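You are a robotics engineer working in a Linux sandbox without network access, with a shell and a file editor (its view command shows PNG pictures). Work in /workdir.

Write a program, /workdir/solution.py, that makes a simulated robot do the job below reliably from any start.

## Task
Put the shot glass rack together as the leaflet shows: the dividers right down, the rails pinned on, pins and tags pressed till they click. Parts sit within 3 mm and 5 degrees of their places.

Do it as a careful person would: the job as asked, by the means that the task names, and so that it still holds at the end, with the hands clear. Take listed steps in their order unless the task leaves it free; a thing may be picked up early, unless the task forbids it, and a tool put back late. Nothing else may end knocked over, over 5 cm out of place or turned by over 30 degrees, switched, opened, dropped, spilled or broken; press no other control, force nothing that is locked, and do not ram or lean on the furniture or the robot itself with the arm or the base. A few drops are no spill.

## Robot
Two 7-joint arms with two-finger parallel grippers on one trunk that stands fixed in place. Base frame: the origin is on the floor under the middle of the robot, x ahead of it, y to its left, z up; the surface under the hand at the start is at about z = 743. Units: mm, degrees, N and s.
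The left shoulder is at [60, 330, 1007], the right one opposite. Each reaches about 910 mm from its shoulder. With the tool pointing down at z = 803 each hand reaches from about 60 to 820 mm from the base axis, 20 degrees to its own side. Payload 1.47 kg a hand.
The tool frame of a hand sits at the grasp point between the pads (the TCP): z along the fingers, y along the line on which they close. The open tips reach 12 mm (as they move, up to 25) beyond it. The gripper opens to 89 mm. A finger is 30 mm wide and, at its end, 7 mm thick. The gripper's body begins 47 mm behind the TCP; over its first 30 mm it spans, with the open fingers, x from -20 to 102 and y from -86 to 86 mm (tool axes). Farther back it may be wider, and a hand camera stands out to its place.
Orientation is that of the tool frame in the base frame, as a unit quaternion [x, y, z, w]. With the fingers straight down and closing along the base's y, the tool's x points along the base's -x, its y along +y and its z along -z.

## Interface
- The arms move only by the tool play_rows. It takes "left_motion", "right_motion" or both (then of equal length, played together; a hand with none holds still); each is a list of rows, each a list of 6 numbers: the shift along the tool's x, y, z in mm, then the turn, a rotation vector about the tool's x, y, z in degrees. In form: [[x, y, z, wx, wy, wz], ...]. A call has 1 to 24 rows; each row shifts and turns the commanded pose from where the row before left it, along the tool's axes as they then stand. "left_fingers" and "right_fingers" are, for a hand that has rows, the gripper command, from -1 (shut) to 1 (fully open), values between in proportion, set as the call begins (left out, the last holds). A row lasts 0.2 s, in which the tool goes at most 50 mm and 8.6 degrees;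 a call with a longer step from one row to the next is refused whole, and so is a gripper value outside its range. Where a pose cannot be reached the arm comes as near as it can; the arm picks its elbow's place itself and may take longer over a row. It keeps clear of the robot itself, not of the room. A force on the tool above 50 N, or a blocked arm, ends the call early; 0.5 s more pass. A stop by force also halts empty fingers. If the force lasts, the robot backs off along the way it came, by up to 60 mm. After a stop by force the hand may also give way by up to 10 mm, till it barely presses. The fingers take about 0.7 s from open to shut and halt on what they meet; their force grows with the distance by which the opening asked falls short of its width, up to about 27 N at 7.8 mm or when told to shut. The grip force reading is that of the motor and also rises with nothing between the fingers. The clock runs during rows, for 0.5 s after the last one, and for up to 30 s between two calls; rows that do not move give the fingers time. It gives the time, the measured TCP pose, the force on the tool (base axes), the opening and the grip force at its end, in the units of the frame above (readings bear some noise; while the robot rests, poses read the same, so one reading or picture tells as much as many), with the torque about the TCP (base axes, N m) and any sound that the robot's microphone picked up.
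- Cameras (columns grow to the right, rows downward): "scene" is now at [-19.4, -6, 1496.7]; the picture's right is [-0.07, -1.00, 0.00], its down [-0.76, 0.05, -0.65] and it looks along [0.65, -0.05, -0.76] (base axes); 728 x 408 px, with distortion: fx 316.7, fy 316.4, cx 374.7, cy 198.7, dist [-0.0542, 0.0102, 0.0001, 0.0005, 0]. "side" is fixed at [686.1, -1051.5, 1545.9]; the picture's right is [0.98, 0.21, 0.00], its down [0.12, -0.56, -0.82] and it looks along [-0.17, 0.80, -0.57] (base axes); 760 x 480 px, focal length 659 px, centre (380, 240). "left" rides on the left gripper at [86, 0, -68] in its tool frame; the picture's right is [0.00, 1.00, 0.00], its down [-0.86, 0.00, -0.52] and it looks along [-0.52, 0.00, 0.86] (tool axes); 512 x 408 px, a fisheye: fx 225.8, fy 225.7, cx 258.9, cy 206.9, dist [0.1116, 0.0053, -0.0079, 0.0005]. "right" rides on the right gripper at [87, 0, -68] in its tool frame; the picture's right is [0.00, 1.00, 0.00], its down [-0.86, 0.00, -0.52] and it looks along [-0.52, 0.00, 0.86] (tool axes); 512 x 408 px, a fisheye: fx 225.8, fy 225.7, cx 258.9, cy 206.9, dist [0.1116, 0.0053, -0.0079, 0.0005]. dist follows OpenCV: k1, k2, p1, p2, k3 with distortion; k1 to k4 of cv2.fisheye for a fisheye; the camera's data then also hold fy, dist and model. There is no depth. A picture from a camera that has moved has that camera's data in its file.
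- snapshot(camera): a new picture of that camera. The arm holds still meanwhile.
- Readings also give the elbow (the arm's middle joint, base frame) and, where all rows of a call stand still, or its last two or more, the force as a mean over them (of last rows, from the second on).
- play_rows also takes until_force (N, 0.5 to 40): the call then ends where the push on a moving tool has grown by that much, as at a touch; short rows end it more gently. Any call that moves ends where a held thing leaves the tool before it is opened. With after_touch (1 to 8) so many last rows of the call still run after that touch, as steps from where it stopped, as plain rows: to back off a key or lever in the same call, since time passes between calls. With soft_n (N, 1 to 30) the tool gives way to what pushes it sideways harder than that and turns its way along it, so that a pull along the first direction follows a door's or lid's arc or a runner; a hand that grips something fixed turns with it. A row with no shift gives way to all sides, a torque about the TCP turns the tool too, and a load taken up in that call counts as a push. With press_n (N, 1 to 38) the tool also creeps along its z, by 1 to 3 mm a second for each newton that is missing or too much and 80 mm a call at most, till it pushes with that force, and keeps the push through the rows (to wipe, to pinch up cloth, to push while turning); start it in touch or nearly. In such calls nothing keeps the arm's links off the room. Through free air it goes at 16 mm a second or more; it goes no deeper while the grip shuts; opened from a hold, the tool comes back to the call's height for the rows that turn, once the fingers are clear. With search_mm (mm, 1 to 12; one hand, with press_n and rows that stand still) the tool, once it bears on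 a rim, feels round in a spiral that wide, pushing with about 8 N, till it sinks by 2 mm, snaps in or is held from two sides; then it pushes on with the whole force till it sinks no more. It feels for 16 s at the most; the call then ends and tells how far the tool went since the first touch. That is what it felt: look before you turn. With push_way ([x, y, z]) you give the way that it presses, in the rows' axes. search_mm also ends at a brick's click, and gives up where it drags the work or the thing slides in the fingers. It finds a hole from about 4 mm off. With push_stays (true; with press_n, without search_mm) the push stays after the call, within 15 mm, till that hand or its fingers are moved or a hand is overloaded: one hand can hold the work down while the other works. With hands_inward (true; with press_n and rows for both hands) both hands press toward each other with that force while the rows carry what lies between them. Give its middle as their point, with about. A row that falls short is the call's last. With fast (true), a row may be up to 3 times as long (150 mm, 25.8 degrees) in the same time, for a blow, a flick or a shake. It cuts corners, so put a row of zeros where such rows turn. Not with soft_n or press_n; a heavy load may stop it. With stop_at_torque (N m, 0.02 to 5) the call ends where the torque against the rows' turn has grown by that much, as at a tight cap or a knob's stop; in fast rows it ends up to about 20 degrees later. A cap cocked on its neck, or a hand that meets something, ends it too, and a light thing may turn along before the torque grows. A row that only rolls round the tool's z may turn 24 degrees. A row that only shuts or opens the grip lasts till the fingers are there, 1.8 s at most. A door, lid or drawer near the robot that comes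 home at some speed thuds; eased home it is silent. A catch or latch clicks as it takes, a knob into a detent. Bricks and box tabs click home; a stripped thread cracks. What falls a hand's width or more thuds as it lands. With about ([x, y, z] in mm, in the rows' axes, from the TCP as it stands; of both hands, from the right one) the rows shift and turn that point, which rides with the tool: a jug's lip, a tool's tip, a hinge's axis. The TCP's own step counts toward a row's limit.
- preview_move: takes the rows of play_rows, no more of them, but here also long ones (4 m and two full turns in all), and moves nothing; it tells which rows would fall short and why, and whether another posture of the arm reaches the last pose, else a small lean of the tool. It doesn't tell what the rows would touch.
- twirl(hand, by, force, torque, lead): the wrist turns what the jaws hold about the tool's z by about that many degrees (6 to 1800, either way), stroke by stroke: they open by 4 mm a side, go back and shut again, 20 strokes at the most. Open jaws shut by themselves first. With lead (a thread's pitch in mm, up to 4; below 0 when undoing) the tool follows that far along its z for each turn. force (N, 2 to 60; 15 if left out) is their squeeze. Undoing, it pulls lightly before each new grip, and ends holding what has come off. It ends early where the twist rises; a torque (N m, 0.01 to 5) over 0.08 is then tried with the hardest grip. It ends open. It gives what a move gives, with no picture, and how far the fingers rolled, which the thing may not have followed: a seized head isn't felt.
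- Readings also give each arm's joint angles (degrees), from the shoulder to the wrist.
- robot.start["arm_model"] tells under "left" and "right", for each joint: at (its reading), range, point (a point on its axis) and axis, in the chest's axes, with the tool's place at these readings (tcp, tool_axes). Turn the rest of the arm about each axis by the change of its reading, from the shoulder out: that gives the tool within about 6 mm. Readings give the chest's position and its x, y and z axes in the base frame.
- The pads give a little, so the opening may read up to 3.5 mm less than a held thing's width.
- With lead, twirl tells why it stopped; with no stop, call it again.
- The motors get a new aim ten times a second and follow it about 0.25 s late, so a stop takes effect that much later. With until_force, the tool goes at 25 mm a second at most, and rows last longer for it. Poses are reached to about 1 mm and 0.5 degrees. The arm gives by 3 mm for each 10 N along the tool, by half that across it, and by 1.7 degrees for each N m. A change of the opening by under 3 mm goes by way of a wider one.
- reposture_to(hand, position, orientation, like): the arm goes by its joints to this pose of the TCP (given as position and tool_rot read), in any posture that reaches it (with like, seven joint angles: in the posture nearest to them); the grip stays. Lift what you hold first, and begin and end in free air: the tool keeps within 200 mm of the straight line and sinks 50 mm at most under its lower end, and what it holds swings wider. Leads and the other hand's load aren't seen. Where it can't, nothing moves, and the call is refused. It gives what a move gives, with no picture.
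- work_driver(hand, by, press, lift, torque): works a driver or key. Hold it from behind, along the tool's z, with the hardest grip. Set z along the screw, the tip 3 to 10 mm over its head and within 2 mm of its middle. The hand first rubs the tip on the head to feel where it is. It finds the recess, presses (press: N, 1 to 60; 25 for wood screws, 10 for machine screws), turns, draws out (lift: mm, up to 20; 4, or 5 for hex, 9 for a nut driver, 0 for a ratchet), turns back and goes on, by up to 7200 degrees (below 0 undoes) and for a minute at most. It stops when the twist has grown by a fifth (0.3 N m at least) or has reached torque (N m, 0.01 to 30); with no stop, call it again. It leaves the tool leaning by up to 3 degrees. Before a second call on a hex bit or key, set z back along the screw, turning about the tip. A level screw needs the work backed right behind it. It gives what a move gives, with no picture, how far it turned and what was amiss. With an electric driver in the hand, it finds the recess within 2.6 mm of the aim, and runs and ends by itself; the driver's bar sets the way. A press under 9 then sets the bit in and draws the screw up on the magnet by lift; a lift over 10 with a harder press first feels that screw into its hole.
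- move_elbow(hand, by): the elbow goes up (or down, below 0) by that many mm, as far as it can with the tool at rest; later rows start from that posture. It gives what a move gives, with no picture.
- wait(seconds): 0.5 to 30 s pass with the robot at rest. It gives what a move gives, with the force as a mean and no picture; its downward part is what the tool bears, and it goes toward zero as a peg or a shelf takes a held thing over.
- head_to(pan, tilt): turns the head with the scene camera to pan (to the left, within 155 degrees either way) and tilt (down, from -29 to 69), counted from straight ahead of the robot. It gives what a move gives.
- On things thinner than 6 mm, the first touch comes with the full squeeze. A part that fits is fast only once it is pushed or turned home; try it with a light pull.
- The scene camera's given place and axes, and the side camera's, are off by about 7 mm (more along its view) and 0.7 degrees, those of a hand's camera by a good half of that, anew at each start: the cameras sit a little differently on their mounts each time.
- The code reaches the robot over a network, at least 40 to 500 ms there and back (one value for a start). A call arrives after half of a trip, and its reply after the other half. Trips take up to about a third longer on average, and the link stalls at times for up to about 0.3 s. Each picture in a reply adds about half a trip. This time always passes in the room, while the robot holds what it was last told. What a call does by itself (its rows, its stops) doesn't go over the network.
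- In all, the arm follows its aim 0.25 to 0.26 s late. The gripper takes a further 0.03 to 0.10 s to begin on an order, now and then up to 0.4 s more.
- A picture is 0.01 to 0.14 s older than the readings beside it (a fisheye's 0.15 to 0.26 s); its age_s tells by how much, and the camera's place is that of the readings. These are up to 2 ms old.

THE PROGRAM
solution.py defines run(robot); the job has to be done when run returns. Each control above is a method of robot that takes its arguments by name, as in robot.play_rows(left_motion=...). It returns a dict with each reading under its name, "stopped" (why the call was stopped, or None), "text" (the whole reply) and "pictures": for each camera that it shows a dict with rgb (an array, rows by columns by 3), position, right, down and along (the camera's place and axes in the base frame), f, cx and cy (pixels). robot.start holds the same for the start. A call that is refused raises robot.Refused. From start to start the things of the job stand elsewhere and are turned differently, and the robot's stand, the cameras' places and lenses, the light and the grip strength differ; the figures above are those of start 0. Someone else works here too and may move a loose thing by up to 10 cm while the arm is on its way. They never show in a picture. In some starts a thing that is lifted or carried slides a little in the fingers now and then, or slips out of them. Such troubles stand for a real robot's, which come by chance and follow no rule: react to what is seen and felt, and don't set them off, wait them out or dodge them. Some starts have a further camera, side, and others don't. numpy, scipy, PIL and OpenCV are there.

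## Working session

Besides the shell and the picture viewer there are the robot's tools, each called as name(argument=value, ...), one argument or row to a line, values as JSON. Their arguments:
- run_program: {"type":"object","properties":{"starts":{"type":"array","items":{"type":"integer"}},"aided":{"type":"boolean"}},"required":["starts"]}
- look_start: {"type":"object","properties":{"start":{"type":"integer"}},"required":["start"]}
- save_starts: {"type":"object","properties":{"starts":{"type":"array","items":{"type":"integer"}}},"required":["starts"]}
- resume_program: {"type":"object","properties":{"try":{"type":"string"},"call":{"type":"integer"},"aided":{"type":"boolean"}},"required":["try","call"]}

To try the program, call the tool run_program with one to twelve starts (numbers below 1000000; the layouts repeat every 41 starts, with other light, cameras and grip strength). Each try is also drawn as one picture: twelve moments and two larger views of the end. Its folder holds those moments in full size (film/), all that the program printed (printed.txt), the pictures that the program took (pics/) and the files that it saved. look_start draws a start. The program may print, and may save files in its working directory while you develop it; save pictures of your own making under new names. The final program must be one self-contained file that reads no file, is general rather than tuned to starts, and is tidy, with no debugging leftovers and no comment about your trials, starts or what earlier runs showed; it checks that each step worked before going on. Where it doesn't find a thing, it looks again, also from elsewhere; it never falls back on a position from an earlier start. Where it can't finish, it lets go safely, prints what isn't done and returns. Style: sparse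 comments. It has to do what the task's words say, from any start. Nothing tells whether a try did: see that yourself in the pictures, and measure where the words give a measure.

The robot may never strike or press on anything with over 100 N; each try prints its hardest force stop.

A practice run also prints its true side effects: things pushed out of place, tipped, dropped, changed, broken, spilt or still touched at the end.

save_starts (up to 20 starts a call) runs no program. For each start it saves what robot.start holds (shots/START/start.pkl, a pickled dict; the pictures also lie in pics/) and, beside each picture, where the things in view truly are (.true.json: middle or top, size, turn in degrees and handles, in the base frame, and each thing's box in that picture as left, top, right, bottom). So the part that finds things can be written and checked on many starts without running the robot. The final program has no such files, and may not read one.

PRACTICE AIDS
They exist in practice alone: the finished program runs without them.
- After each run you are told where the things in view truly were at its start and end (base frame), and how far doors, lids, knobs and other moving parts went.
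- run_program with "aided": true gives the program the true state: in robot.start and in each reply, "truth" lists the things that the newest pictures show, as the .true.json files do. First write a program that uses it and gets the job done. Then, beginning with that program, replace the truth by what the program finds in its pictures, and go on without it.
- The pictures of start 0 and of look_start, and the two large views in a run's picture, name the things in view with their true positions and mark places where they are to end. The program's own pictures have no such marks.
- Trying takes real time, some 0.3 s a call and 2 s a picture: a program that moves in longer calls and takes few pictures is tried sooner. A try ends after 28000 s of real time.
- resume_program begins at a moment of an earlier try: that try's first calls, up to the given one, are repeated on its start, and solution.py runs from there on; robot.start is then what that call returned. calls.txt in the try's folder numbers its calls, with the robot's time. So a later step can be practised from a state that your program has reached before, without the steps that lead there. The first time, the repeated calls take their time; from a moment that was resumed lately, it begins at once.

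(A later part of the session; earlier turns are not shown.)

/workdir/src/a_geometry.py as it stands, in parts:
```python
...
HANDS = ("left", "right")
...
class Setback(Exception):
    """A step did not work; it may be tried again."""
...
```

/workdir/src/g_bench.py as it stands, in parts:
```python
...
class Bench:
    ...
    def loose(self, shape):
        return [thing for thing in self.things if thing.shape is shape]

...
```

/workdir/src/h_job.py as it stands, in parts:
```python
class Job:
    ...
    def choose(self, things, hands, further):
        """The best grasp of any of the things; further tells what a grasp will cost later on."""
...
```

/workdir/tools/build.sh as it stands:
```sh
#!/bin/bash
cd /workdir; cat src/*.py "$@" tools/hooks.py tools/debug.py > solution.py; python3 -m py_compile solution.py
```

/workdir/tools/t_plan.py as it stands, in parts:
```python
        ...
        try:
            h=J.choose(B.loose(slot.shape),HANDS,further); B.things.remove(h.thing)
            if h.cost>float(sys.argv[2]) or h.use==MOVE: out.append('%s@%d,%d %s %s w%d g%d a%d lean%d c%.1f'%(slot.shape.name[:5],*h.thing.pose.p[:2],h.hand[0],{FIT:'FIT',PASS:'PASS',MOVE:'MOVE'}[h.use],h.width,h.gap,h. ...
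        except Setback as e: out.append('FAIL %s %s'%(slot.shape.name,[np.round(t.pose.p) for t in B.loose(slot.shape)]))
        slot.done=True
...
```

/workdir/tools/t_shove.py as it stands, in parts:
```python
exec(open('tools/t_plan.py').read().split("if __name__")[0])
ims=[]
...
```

```bash
cd /workdir && cat src/c_vision.py src/d_search.py
```

```text
def sample(image, uv):
    points = np.asarray(uv, np.float32).reshape(-1, 2)
    rows = -(-len(points) // 1024)
    grid = np.zeros((max(rows, 1) * 1024, 2), np.float32)
    grid[:len(points)] = points
    values = cv2.remap(image, grid.reshape(-1, 1024, 2), None, cv2.INTER_LINEAR)
    return values.reshape(-1)[:len(points)].reshape(np.shape(uv)[:-1])


class Camera:
    """What is learnt of a hand's camera: how it sits on its mount, and its colour cast."""

    def __init__(self, picture):
        self.mount = Pose()
        pixels = np.asarray(picture["rgb"], np.float32)[30:240, 60:-60].reshape(-1, 3)
        pixels = pixels[pixels.max(1) < 245]
        pixels = pixels[pixels.mean(1) >= np.median(pixels.mean(1))]
        self.cast = np.median(pixels / pixels.mean(1, keepdims=True), axis=0)


def blur(image, sigma):
    return cv2.GaussianBlur(image.astype(np.float32), (0, 0), sigma)


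class View:
    """One picture of a hand's camera; grippers are the boxes of the hands as they stood."""

    def __init__(self, picture, camera, grippers):
        self.camera, self.grippers = camera, grippers
        axes = np.array([picture["right"], picture["down"], picture["along"]], float).T
        self.given = Pose(picture["position"], Rotation.from_matrix(axes).as_matrix())
        self.focal = vec(picture["f"], picture.get("fy", picture["f"]))
        self.centre = vec(picture["cx"], picture["cy"])
        self.dist = np.array(picture["dist"], float)
        self.rgb = np.asarray(picture["rgb"])
        self.images = {}

    @property
    def pose(self):
        return self.given @ self.camera.mount

    def project(self, points):
        local, k = self.pose.local(points), self.dist
        r = np.hypot(local[..., 0], local[..., 1]) + 1e-9
        t = np.minimum(np.arctan2(r, local[..., 2]), 1.5)
        bent = t * (1 + t * t * (k[0] + t * t * (k[1] + t * t * (k[2] + t * t * k[3]))))
        return local[..., :2] * (bent / r)[..., None] * self.focal + self.centre

    def sees(self, points, boxes=()):
        eye, uv = self.pose.p, self.project(points)
        seen = (np.linalg.norm(uv - self.centre, axis=-1) < 262) & (uv > 4).all(-1)
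        seen &= (uv < vec(self.rgb.shape[1] - 5, self.rgb.shape[0] - 55)).all(-1)
        for hiding, margin in ((self.grippers, 1.5), (boxes, -0.3)):
            for box in hiding:
                if seen.any():
                    seen[seen] = ~box.hides(eye, points[seen], margin)
        return seen

    def channel(self, colour):
        """Brightness, or how far the colour stands out from grey."""
        if colour not in self.images:
            r, g, b = np.moveaxis(self.rgb / self.camera.cast, 2, 0)
            image = {"grey": lambda: 60 * np.log((r + g + b) / 3 + 25),
                     "light": lambda: np.maximum(np.maximum(r, g), b) + 15,
                     "cream": lambda: np.clip(3 * (np.minimum(r, g) - b), -15, 50),
                     "red": lambda: np.maximum(r - np.maximum(g, b) - np.maximum(g - b, 0), 0),
                     "yellow": lambda: np.maximum(np.minimum(r, g) - b - 0.5 * np.maximum(r - 1.4 * g, 0), 0),
                     "green": lambda: np.maximum(g - np.maximum(r, b), 0),
                     "blue": lambda: np.maximum(b - np.maximum(r, g), 0)}[colour]()
            self.images[colour] = blur(image, 0.9 if colour == "cream" else 0.6)
        return self.images[colour]

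    def mask(self, colour):
        """From 0 to 1, where the picture looks like a thing of that colour."""
        if (colour, "mask") not in self.images:
            grey, light = self.channel("grey"), self.channel("light")
            if colour == "dark":
                mask = (blur(grey, 9) - grey) / 6
            elif colour == "ridge":
                mask = (cv2.morphologyEx(grey, cv2.MORPH_TOPHAT, np.ones((7, 7))) - 2) / 6
            elif colour == "rim":
                mask = np.minimum(self.mask("ridge"), 1 - self.mask("cream"))
            elif colour == "mesh":
                mask = blur(self.mask("rim"), 5) / 0.4 - 2 * blur(self.mask("cream"), 5)
            elif colour == "cream":
                mask = np.minimum((self.channel(colour) / light - 0.04) / 0.06, (0.2 - self.channel("yellow") / light) / 0.05)
                mask = np.minimum(mask, (0.1 - self.channel("green") / light) / 0.03)
            else:
                mask = (self.channel(colour) / light - (0.16 if colour in ("green", "blue") else 0.2)) / 0.12
            self.images[colour, "mask"] = np.clip(mask, 0, 1).astype(np.float32)
        return self.images[colour, "mask"]


def outline(shape, eye):
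    """Points, ways along and ways outward of the shape's outline as seen from eye (own axes)."""
    ahead = unit(-eye)
    across = unit(np.cross(ahead, Z if abs(ahead[2]) < 0.9 else X))
    axes = np.array([across, np.cross(ahead, across), ahead]).T

    def flatten(points):
        c = (points - eye) @ axes
        return c[:, :2] / np.maximum(c[:, 2:], 1.0) * np.linalg.norm(eye)

    loops = [hull[cv2.convexHull(flatten(hull).astype(np.float32), returnPoints=False)[:, 0]] for hull in shape.hulls]
    found = [np.zeros((0, 3, 3))]
    for loop in loops:
        sides = np.roll(loop, -1, 0) - loop
        rays = unit(loop + sides / 2 - eye)
        ends = np.cumsum(np.linalg.norm(np.cross(sides, rays), axis=1))
        at = np.arange(shape.spacing / 2, ends[-1], shape.spacing)
        i = np.searchsorted(ends, at)
        starts = np.r_[0, ends[:-1]]
        points = loop[i] + sides[i] * ((at - starts[i]) / (ends[i] - starts[i]))[:, None]
        outward = unit(np.cross(sides[i], points - eye))
        outward *= np.sign(np.sum(outward * (points - loop.mean(0)), axis=1))[:, None]
        keep = np.ones(len(points), bool)
        for other in loops:
            if other is not loop:
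                a, q = flatten(other), flatten(points + outward)
                d = np.roll(a, -1, 0) - a
                turns = d[:, 0] * (q[:, None, 1] - a[:, 1]) - d[:, 1] * (q[:, None, 0] - a[:, 0])
                keep &= ~((turns > 0).all(1) | (turns < 0).all(1))
        found.append(np.stack([points, unit(sides[i]), outward], 1)[keep])
    return np.concatenate(found)


def edge_points(view, thing, boxes):
    """For each kind of edge that the view should show: channel, points, pixels, normals and sure polarity."""
    shape, pose = thing.shape, thing.pose
    eye = pose.local(view.pose.p)
    facing = np.sum(unit(eye - shape.marks[:, 0]) * shape.marks[:, 3], axis=1) > 0.25
    kinds = [("grey", shape.marks[facing, :3], list(boxes) + thing.boxes())]
    if shape.hulls:
        kinds.append((shape.colour, outline(shape, eye), boxes))
    for colour, edges, hiding in kinds:
        edges = edges[view.sees(pose(edges[:, 0]), hiding)] if len(edges) else edges
        if len(edges):
            uv = view.project(pose(edges[:, 0]))
            normals = unit(view.project(pose(edges[:, 0] + 0.2 * edges[:, 1])) - uv)[:, ::-1] * vec(1, -1)
            outward = view.project(pose(edges[:, 0] + 0.2 * edges[:, 2])) - uv
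            normals *= np.where(np.sum(normals * outward, axis=1) < 0, -1, 1)[:, None]
            # Beyond an edge whose side is turned away, the ground may be brighter or darker.
            sure = (colour != "grey") | (np.sum(edges[:, 2] * (eye - edges[:, 0]), axis=1) > 0)
            yield colour, edges[:, 0], uv, normals, sure


def match_edges(view, thing, reach, boxes=()):
    """Seeks each edge across its way. Gives points, normals, pixels found and weights."""
    found = [(np.zeros((0, 3)), np.zeros((0, 2)), np.zeros((0, 2)), np.zeros(0))]
    offsets = np.arange(-reach - 1, reach + 1.01, 0.5)
    for colour, points, uv, normals, sure in edge_points(view, thing, boxes):
        line = uv[:, None] + offsets[:, None] * normals[:, None]
        along = normals[:, None, ::-1] * vec(1, -1)
        profile = sum(sample(view.channel(colour), line + k * along) for k in (-1, 0, 1)) / 3
        fall = profile[:, :-2] - profile[:, 2:]
        if reach <= 2:
            fall[~sure] = np.abs(fall[~sure])
        middle = fall[:, 1:-1]
        peaks = np.where((middle >= fall[:, :-2]) & (middle > fall[:, 2:]), np.maximum(middle, 0), 0)
        best = np.argmax(np.sqrt(peaks) * np.exp(-0.5 * (offsets[2:-2] / (0.8 * reach)) ** 2), axis=1)
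        rows = np.arange(len(uv))
        a, b, c = (fall[rows, best + k] for k in range(3))
        shift = offsets[best + 2] + 0.5 * np.clip(0.5 * (a - c) / np.minimum(a - 2 * b + c, -1e-6), -0.5, 0.5)
        weights = np.clip(peaks[rows, best] / (1.5 if colour == "grey" else 2.5) - 1, 0, 1)
        found.append((points, normals, uv + shift[:, None] * normals, weights))
    return tuple(np.concatenate(part) for part in zip(*found))


def misses(view, pose, match):
    return np.sum((view.project(pose(match[0])) - match[2]) * match[1], axis=1)


def solve(residuals, weights, prior, spread, scale):
    """A few robust Gauss-Newton steps from zero; prior is where the parameters' prior lies."""
    x = np.zeros(len(spread))
    base = residuals(x)
    J = np.stack([(residuals(step) - base) / 0.02 for step in np.eye(len(x)) * 0.02], 1)
    for _ in range(5):
        w = weights / (1 + ((base + J @ x) / scale) ** 2) ** 2 / (2 * scale) ** 2
        x = np.linalg.solve(J.T @ (J * w[:, None]) + np.diag(spread ** -2.0), prior / spread ** 2 - J.T @ (w * base))
    return x


def fit(views, thing, boxes=(), spread=None, frame=None, reaches=(5, 3, 2, 2)):
    """Fits a thing to the views. spread: how far it may be from its guess, in mm and degrees, in this frame."""
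    spread = vec(*(spread or thing.shape.spread))
    guess = frame = frame or thing.pose
    own = guess.inverse() @ thing.pose
    for reach in reaches:
        matches = [match_edges(view, Thing(thing.shape, frame @ own), reach, boxes) for view in views]
        weights = np.concatenate([np.zeros(0)] + [match[3] for match in matches])
        if weights.sum() < 12:
            return Thing(thing.shape, frame @ own, 0.0)

        def residuals(step):
            moved = frame.nudged(step) @ own
            return np.concatenate([misses(view, moved, match) for view, match in zip(views, matches)])

        step = solve(residuals, weights, frame.offset_to(guess), spread, 0.5 * reach)
        error = residuals(step)
        frame = frame.nudged(step)
    return Thing(thing.shape, frame @ own, float(np.mean(weights * np.exp(-0.5 * (error / 0.9) ** 2))))


CELL = 2.5
FAINT, CLEAR, SURE = 0.4, 0.6, 0.78


def evidence(views, colour, low, high, boxes):
    """On a grid in space, the share of the views that show the colour there."""
    count = np.ceil((high - low) / CELL).astype(int) + 1
    rows, columns = np.indices(count[:2]).astype(np.float32) / 4
    axes = [low[i] + 4 * CELL * np.arange(count[i] // 4 + 2) for i in (0, 1)]
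    plane = np.stack(np.meshgrid(*axes, [0.0], indexing="ij"), -1)[:, :, 0]

    def spread_out(coarse):
        return cv2.remap(coarse.astype(np.float32), columns, rows, cv2.INTER_LINEAR)

    shown, seen = np.zeros((2, count[2], *count[:2]), np.float32)
    for view in views:
        for k in range(count[2]):
            points = plane + (low[2] + k * CELL) * Z
            if k % 4 == 0:
                nearness = np.minimum(250 / np.linalg.norm(points - view.pose.p, axis=-1), 1) ** 2
                middle = points + min(1.5, count[2] - 1) * CELL * Z
                visible = view.sees(middle, boxes)
                # Paper in the background passes for cream.
                for box in boxes:
                    if colour == "cream" and tuple(box.half) == LEAFLET:
                        visible &= ~box.hides(view.pose.p, 4 * middle - 3 * view.pose.p, 8)
                weight = spread_out(visible * nearness)
            shown[k] += weight * cv2.remap(view.mask(colour), spread_out(view.project(points)), None, cv2.INTER_LINEAR)
            seen[k] += weight
    return (shown / (seen + 0.03)) ** 2


def stances(shape, rests, floors):
    """Each way that the shape may rest: which rest, its turn and the height of its origin."""
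    for index, rest in enumerate(rests):
        depth = -(shape.corners @ rest.T)[:, 2].min() if shape.hulls else 0
        yaws = shape.yaws
        if abs(rest[2, 2]) > 0.99:
            yaws = yaws[:1] if shape is PIN else yaws[yaws < 180]
        yield from ((index, turn(Z, yaw) @ rest, floor + depth) for floor in floors for yaw in yaws)


def guesses(views, shape, ways, centre, half, boxes):
    """Score, rest, place and turn of the poses that match the shape's clues, best first."""
    core = shape.clues[0][1]
    heights = np.array([(core @ R.T)[:, 2] + z for _, R, z in ways])
    margin = int(max(np.linalg.norm(points, axis=1).max() for _, points, _ in shape.clues) / CELL) + 2
    reach = vec(*half, 0) + margin * CELL
    low, high = at_height(centre - reach, heights.min()), at_height(centre + reach, heights.max())
    grids = {mask: evidence(views, mask, low, high, boxes) for mask in {clue[0] for clue in shape.clues}}
    grid = grids[shape.clues[0][0]]
    rows, columns = np.array(grid.shape[1:]) - 2 * margin
    strides, found = np.array([grid.shape[2], 1, grid[0].size]), []
    for rest, R, z in ways:
        def cells_of(points):
            cells = np.round((points @ R.T + (z - low[2]) * Z) / CELL).astype(int) + (margin, margin, 0)
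            return cells[(cells[:, 2] >= 0) & (cells[:, 2] < len(grid))]

        inner = cells_of(core)
        rough = sum(grid[k, i:i + rows, j:j + columns] for i, j, k in inner[::len(inner) // 9]).ravel()
        places = np.flatnonzero(rough > 2.0)
        starts, scores = (places // columns * strides[0] + places % columns)[:, None], np.zeros(rows * columns, np.float32)
        for mask, points, weight in shape.clues:
            cells = cells_of(points)
            cells = cells[(cells[:, 2] >= inner[:, 2].min() - 1) & (cells[:, 2] <= inner[:, 2].max() + 1)]
            cells = cells[::1 + len(cells) // 60]
            scores[places] += weight * grids[mask].ravel()[starts + cells @ strides].sum(1) / max(len(cells), 1)
        scores = scores.reshape(rows, columns)
        peaks = np.argwhere((scores > 0.15) & (scores == cv2.dilate(scores, np.ones((7, 7)))))
        for i, j in sorted(peaks, key=lambda peak: -scores[tuple(peak)])[:12]:
            found.append((float(scores[i, j]), rest, at_height(low + CELL * vec(i + margin, j + margin, 0), z), R))
    return sorted(found, key=lambda guess: -guess[0])


def best_views(views, point, boxes=(), count=4):
    around = point + 12 * np.r_[np.eye(3), -np.eye(3)[:2]]
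    worth = [view.sees(around, boxes).mean() / np.linalg.norm(view.pose.p - point) for view in views]
    return [views[i] for i in np.argsort(worth)[::-1][:count] if worth[i] > 0]


def unlike(shape, left, count):
    """The best of the guesses round the first one that differ from each other."""
    ends = np.eye(3)[2 if shape is PIN else 0] * np.abs(shape.corners).max() * vec(-1, 1)[:, None]
    chosen = []
    for score, rest, p, R in left:
        if len(chosen) == count or score < 0.5 * left[0][0]:
            break
        same = [other for other in chosen if other[0] == rest]
        if np.linalg.norm(p - left[0][2]) < (20 if shape.hulls else 200) and len(same) < (2 if shape.hulls else count) \
                and all(np.abs(Pose(p, R)(ends) - pose(ends)).max() > 5 for _, pose in same):
            chosen.append((rest, Pose(p, R)))
    return [pose for _, pose in chosen]


def judged(views, thing, boxes):
    """Lowers a fit's quality where some view does not show the thing's colour all over it."""
    if not thing.shape.hulls:
        return thing
    points, shown, count = thing.pose(thing.shape.clues[0][1]), 0.0, 0
    for view in views:
        seen = view.sees(points, boxes)
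        if seen.any():
            mask = view.mask(thing.shape.colour)
            if thing.shape in (LONG, SHORT):
                mask = np.maximum(view.mask("cream"), view.mask("blue"))
            shown += seen.sum() * sample(cv2.dilate(mask, np.ones((3, 3))), view.project(points[seen])).mean() ** 2
            count += seen.sum()
    if thing.shape is PIN:
        beyond, head = thing.pose([(0, 0, -3 - PIN_H)]), Box(thing.boxes()[0].pose, (12, 12, 9))
        clear_of_head = [view for view in views if not head.hides(view.pose.p, 2 * beyond - view.pose.p)[0]]
        shown *= 1 - 0.4 * max([0] + [sample(view.mask("red"), view.project(beyond))[0] * view.sees(beyond, boxes)[0]
                                      for view in clear_of_head])
    quality = np.sqrt(thing.quality) * shown / max(count, 8)
    # Cream is a weak colour, and turns grey beside blue.
    return Thing(thing.shape, thing.pose, float(quality ** 0.75 if thing.shape is LONG else quality))


def with_shaft(views, thing, boxes):
    """Any red knob passes for a pin seen end on, so the shaft must show, unless the pin stands in or by a holder."""
    shaft = thing.pose(np.outer(np.arange(-15, -4, 2), Z))
    if thing.shape is not PIN:
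        return thing
    if thing.pose.R[2, 2] > 0.87 and clearance(shaft, boxes) < 6:
        return Thing(PIN, Pose(thing.pose(12 * Z) - 12 * Z), thing.quality)
    hiding = list(boxes) + [Box(thing.boxes()[0].pose, (11, 11, 8))]
    seen = np.concatenate([sample(view.mask("red"), view.project(shaft))[view.sees(shaft, hiding)] for view in views])
    return Thing(PIN, thing.pose, thing.quality * min(1, 0.4 + seen.sum() / (len(seen) + 3)))


def right_way_round(views, thing, boxes):
    """A tag's outline is the same either way up; the seam or the slit on its upper face tells them apart."""
    if thing.shape is not TAG:
        return thing
    axis = np.argmax(np.abs(thing.pose.R[2]))
    side, across, along = np.sign(thing.pose.R[2, axis]), np.linspace(-1, 1, 9), np.linspace(-1, 1, 11)
    facing = [view for view in views if side * unit(thing.pose.local(view.pose.p))[axis] > 0.35]

    def stripe(middle, crosswise, lengthwise):
        points = thing.pose(middle + np.outer(across, crosswise)[:, None] + np.outer(along, lengthwise))
        contrasts = [np.ptp(np.log(sample(view.channel("light"), view.project(points))).mean(1))
                     for view in facing if view.sees(points, boxes).mean() > 0.9]
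        return np.median(contrasts or [0])

    if axis == 0:
        right = stripe(vec(15 * side, 0, -7.5), 3 * Y, 2.5 * Z) > stripe(vec(15 * side, 0, 7.5), 3 * Y, 2.5 * Z)
    elif axis == 1:
        right = stripe(vec(0, 5 * side, 2.5), 1.7 * Z, 10 * X) > stripe(vec(0, 5 * side, -2.5), 1.7 * Z, 10 * X)
    else:
        right = (stripe(side * TAG_H * Z, 2.5 * Y, 10 * X) < 0.3) == (side > 0)
    return thing if right else Thing(TAG, thing.pose @ Pose(R=turn(X, 180)), thing.quality)


def likeness(views, shape, poses, boxes):
    """How well the views show the shape's clues at each of the poses."""
    scores = np.zeros(len(poses))
    for mask, points, weight in shape.clues:
        placed = np.array([pose(points[::1 + len(points) // 60]) for pose in poses])
        for view in views:
            seen = view.sees(placed, boxes)
            scores += weight * (sample(view.mask(mask), view.project(placed)) * seen).sum(1) / (seen.sum(1) + 3)
    return scores


def refit(views, thing, boxes, spread, frame, enough=0.68):
    """Fits a thing that may have shifted farther than its edges can be followed."""
    best = judged(views, fit(views, thing, boxes, spread, frame), boxes)
    own, random = frame.inverse() @ thing.pose, np.random.default_rng(0)

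    def worth(found):
        return found.quality - 0.025 * np.linalg.norm(frame.offset_to(found.pose @ own.inverse()) / spread)

    for scale in (1.5, 4):
        if best.quality > enough:
            break
        steps = np.zeros((1, 6))
        for shrink in (1, 0.5, 0.25, 0.12):
            steps = np.r_[steps, steps[random.integers(len(steps), size=150)]
                          + random.normal(size=(150, 6)) * spread * scale * shrink]
            scores = likeness(views, thing.shape, [frame.nudged(step) @ own for step in steps], boxes)
            steps = steps[np.argsort(-scores)[:4]]
        for step in steps:
            found = fit(views, Thing(thing.shape, frame.nudged(step) @ own), boxes, spread, frame.nudged(step))
            best = max(best, judged(views, found, boxes), key=worth)
    return best


def apart(thing, others):
    inside = thing.pose(thing.shape.clues[0][1])
    return all(np.mean(np.min([box.distance(inside) for box in other.boxes()], axis=0) < 3) < 0.25 for other in others)


def search(views, shape, centre, half, boxes=(), floors=(MAT_Z,), count=1, known=()):
    """Up to count things of this shape within half of centre that are not known yet, the clearest first."""
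    things = []
    for rests in shape.rests:
        left = guesses(views, shape, list(stances(shape, rests, floors)), centre, half, boxes)
        for _ in range(count + 6):
            places = np.array([guess[2] for guess in left]).reshape(-1, 3)
            free = np.ones(len(left), bool)
            for box in boxes_of(list(known) + [thing for thing in things if thing.quality > CLEAR]):
                free &= box.distance(places) > 7
            left, places = [guess for guess, keep in zip(left, free) if keep], places[free]
            if not left:
                break
            near = best_views(views, places[0], boxes) if shape.hulls else views
            hiding = list(boxes) + boxes_of([thing for thing in things if thing.quality > CLEAR])
            for pose in unlike(shape, left, 6 if shape.hulls else 16) if near else ():
                thing = judged(near, fit(near, Thing(shape, pose), hiding), hiding)
                if not shape.hulls or thing.pose(shape.corners)[:, 2].min() > BENCH_Z - 3.5:
                    things.append(right_way_round(near, with_shaft(near, thing, hiding), hiding))
            left = [guess for guess, away in zip(left, np.linalg.norm(places - places[0], axis=1))
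                    if away > (10 if guess[0] > 0.8 * left[0][0] else 28)]
            ranked, things = sorted(things, key=lambda thing: -thing.quality), []
            for thing in ranked:
                if apart(thing, things + list(known)):
                    things.append(thing)
            if not shape.hulls or (len(things) >= count and things[count - 1].quality > SURE):
                return things[:count]
        if len(things) >= count and things[count - 1].quality > CLEAR:
            break
    return things[:count]


def meshes(views, centre, half):
    """Where the views show most of the rack's mesh."""
    low, high = at_height(centre - vec(*half, 0) - 80, MAT_Z + 10), at_height(centre + vec(*half, 0) + 80, MAT_Z + 10)
    density = cv2.blur(evidence(views, "mesh", low, high, ())[0], (65, 65), borderType=cv2.BORDER_CONSTANT)
    return low + CELL * vec(*np.unravel_index(np.argmax(blur(density, 6)), density.shape), 0)


def rack_in(view, rough):
    """The rack as one view shows it, while that camera's mount is still uncertain."""
    ways = [(0, turn(Z, rough.yaw + by), MAT_Z + lift) for by in (-1.5, 0, 1.5) for lift in (-4, 0, 4)]
    left = guesses([view], RACK, ways, rough.p, (16, 16), ())
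    tries = [fit([view], Thing(RACK_WITH_FLOOR, pose), spread=(5, 5, 5, 1, 1, 2), reaches=(5, 4, 3, 3))
             for pose in [rough] + (unlike(RACK, left, 3) if left else [])]
    return max(tries, key=lambda thing: thing.quality)


def calibrate(views, rack):
    """Fits the cameras' mounts and the pose of the rack, which stands on the mat."""
    views = [view for view in views if view.sees(rack(RACK_WITH_FLOOR.marks[:, 0])).mean() > 0.6]
    kept = [(view, match_edges(view, thing, 2.5)) for view in views for thing in [rack_in(view, rack)] if thing.quality > 0.55]
    cameras = list({view.camera: None for view in views})
    if len(cameras) < 2 or any(sum(view.camera is camera for view, _ in kept) < 3 for camera in cameras):
        raise Setback("the rack is not clear enough to check the cameras on")
    weights = np.concatenate([match[3] for _, match in kept])
    spread = np.r_[20, 20, 0.1, 0.05, 0.05, 5, np.tile([5, 5, 5, 1, 1, 1], 2)]
    for scale in (8, 4, 2, 1, 0.6):
        before = [camera.mount for camera in cameras]

        def residuals(step):
            for camera, mount, nudge in zip(cameras, before, step[6:].reshape(-1, 6)):
                camera.mount = mount.nudged(nudge)
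            return np.concatenate([misses(view, rack.nudged(step[:6]), match) for view, match in kept])

        resting = flat(at_height(rack.p, MAT_Z), rack.yaw)
        prior = np.concatenate([rack.offset_to(resting)] + [mount.offset_to(Pose()) for mount in before])
        step = solve(residuals, weights, prior, spread, scale)
        residuals(step)
        rack = rack.nudged(step[:6])
    if max(np.median(np.abs(misses(view, rack, match))) for view, match in kept) > 0.9:
        raise Setback("the views of the rack do not agree")
    return rack
```

```bash
cd /workdir && python - <<'E'
s=open('tools/t_plan.py').read()
s=s.replace("h=J.choose(B.loose(slot.shape),HANDS,further); B.things.remove(h.thing)","h=J.choose(B.loose(slot.shape),HANDS,further)\n            if not h: raise Setback('x')\n            B.things.remove(h.thing)")
open('tools/t_plan.py','w').write(s)
E
tools/build.sh && python -c "import solution" && cp -r src /tmp/src_014
(python tools/t_plan.py $(seq -s, 0 2 40) 12 > /tmp/plan_even.txt 2>&1 &) ; (python tools/t_plan.py $(seq -s, 1 2 39) 12 > /tmp/plan_odd.txt 2>&1 &) ; sleep 420; cat /tmp/plan_even.txt /tmp/plan_odd.txt | sort -n | cut -c1-260
```

```text
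0 6s pin@686,-273 r MOVE w37 g53 a0 lean0 c15.0
1 12s pin@507,-192 r MOVE w37 g53 a0 lean0 c11.6 | pin@648,-195 r MOVE w37 g53 a3 lean0 c13.4
2 7s 
3 9s pin@482,-294 r MOVE w18 g34 a0 lean0 c9.4
4 10s pin@550,-394 r MOVE w37 g53 a0 lean0 c11.9 | FAIL pin [array([ 689., -376.,  752.])]
5 12s pin@528,-209 r MOVE w37 g53 a0 lean0 c10.7 | tag@841,-328 r MOVE w30 g46 a0 lean30 c13.9 | tag@843,-238 r MOVE w25 g41 a0 lean30 c16.1
6 11s 
7 15s pin@577,-190 r MOVE w37 g53 a0 lean0 c12.3
8 8s pin@519,-291 r MOVE w37 g53 a0 lean0 c11.9 | pin@602,-288 r MOVE w37 g53 a3 lean0 c12.8
9 12s pin@661,-303 r MOVE w18 g34 a0 lean0 c10.9
10 8s pin@579,-298 r MOVE w37 g53 a0 lean0 c11.4
11 13s pin@507,-453 r MOVE w18 g34 a0 lean0 c10.3 | pin@550,-393 r MOVE w37 g53 a0 lean0 c12.4
12 24s tag@908,-169 r MOVE w30 g46 a0 lean45 c17.8
13 10s pin@579,-341 r MOVE w37 g53 a-3 lean0 c12.0 | pin@753,-357 r MOVE w18 g28 a0 lean0 c12.1
14 10s 
15 9s FAIL rail [array([ 672., -284.,  749.])] | pin@561,-345 r MOVE w37 g53 a0 lean0 c11.4 | pin@758,-356 r MOVE w18 g28 a3 lean0 c12.8
16 29s pin@673,-289 r MOVE w37 g53 a0 lean0 c14.6
17 9s tag@805,-359 r MOVE w30 g46 a0 lean15 c17.0
18 16s pin@572,-139 r MOVE w37 g47 a3 lean0 c14.0
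19 9s pin@687,-245 r MOVE w37 g53 a0 lean0 c12.5
20 10s FAIL pin [array([437., -73., 747.])]
21 11s 
22 7s pin@604,-300 r MOVE w18 g34 a0 lean0 c10.0 | pin@685,-289 r MOVE w37 g53 a0 lean0 c16.9 | tag@792,-207 r MOVE w30 g46 a0 lean45 c15.2
23 14s pin@434,-142 r MOVE w37 g53 a3 lean0 c12.5
24 8s pin@491,-232 r MOVE w18 g34 a0 lean0 c10.0
25 8s 
26 10s 
27 12s 
28 12s 
29 11s 
30 13s 
31 17s pin@513,-192 r MOVE w37 g53 a-3 lean0 c12.6
32 8s pin@728,-296 r MOVE w37 g53 a0 lean0 c13.8
33 6s pin@647,-391 r MOVE w37 g53 a0 lean0 c12.4
34 12s pin@666,-291 r MOVE w37 g47 a0 lean0 c13.0
35 34s pin@751,-278 r MOVE w18 g34 a-3 lean15 c13.7
36 14s pin@531,-311 r MOVE w18 g34 a0 lean0 c9.9
37 12s 
38 7s pin@585,-357 r MOVE w18 g34 a0 lean0 c9.9
39 11s 
40 11s pin@611,-302 r MOVE w18 g34 a0 lean0 c10.0
```

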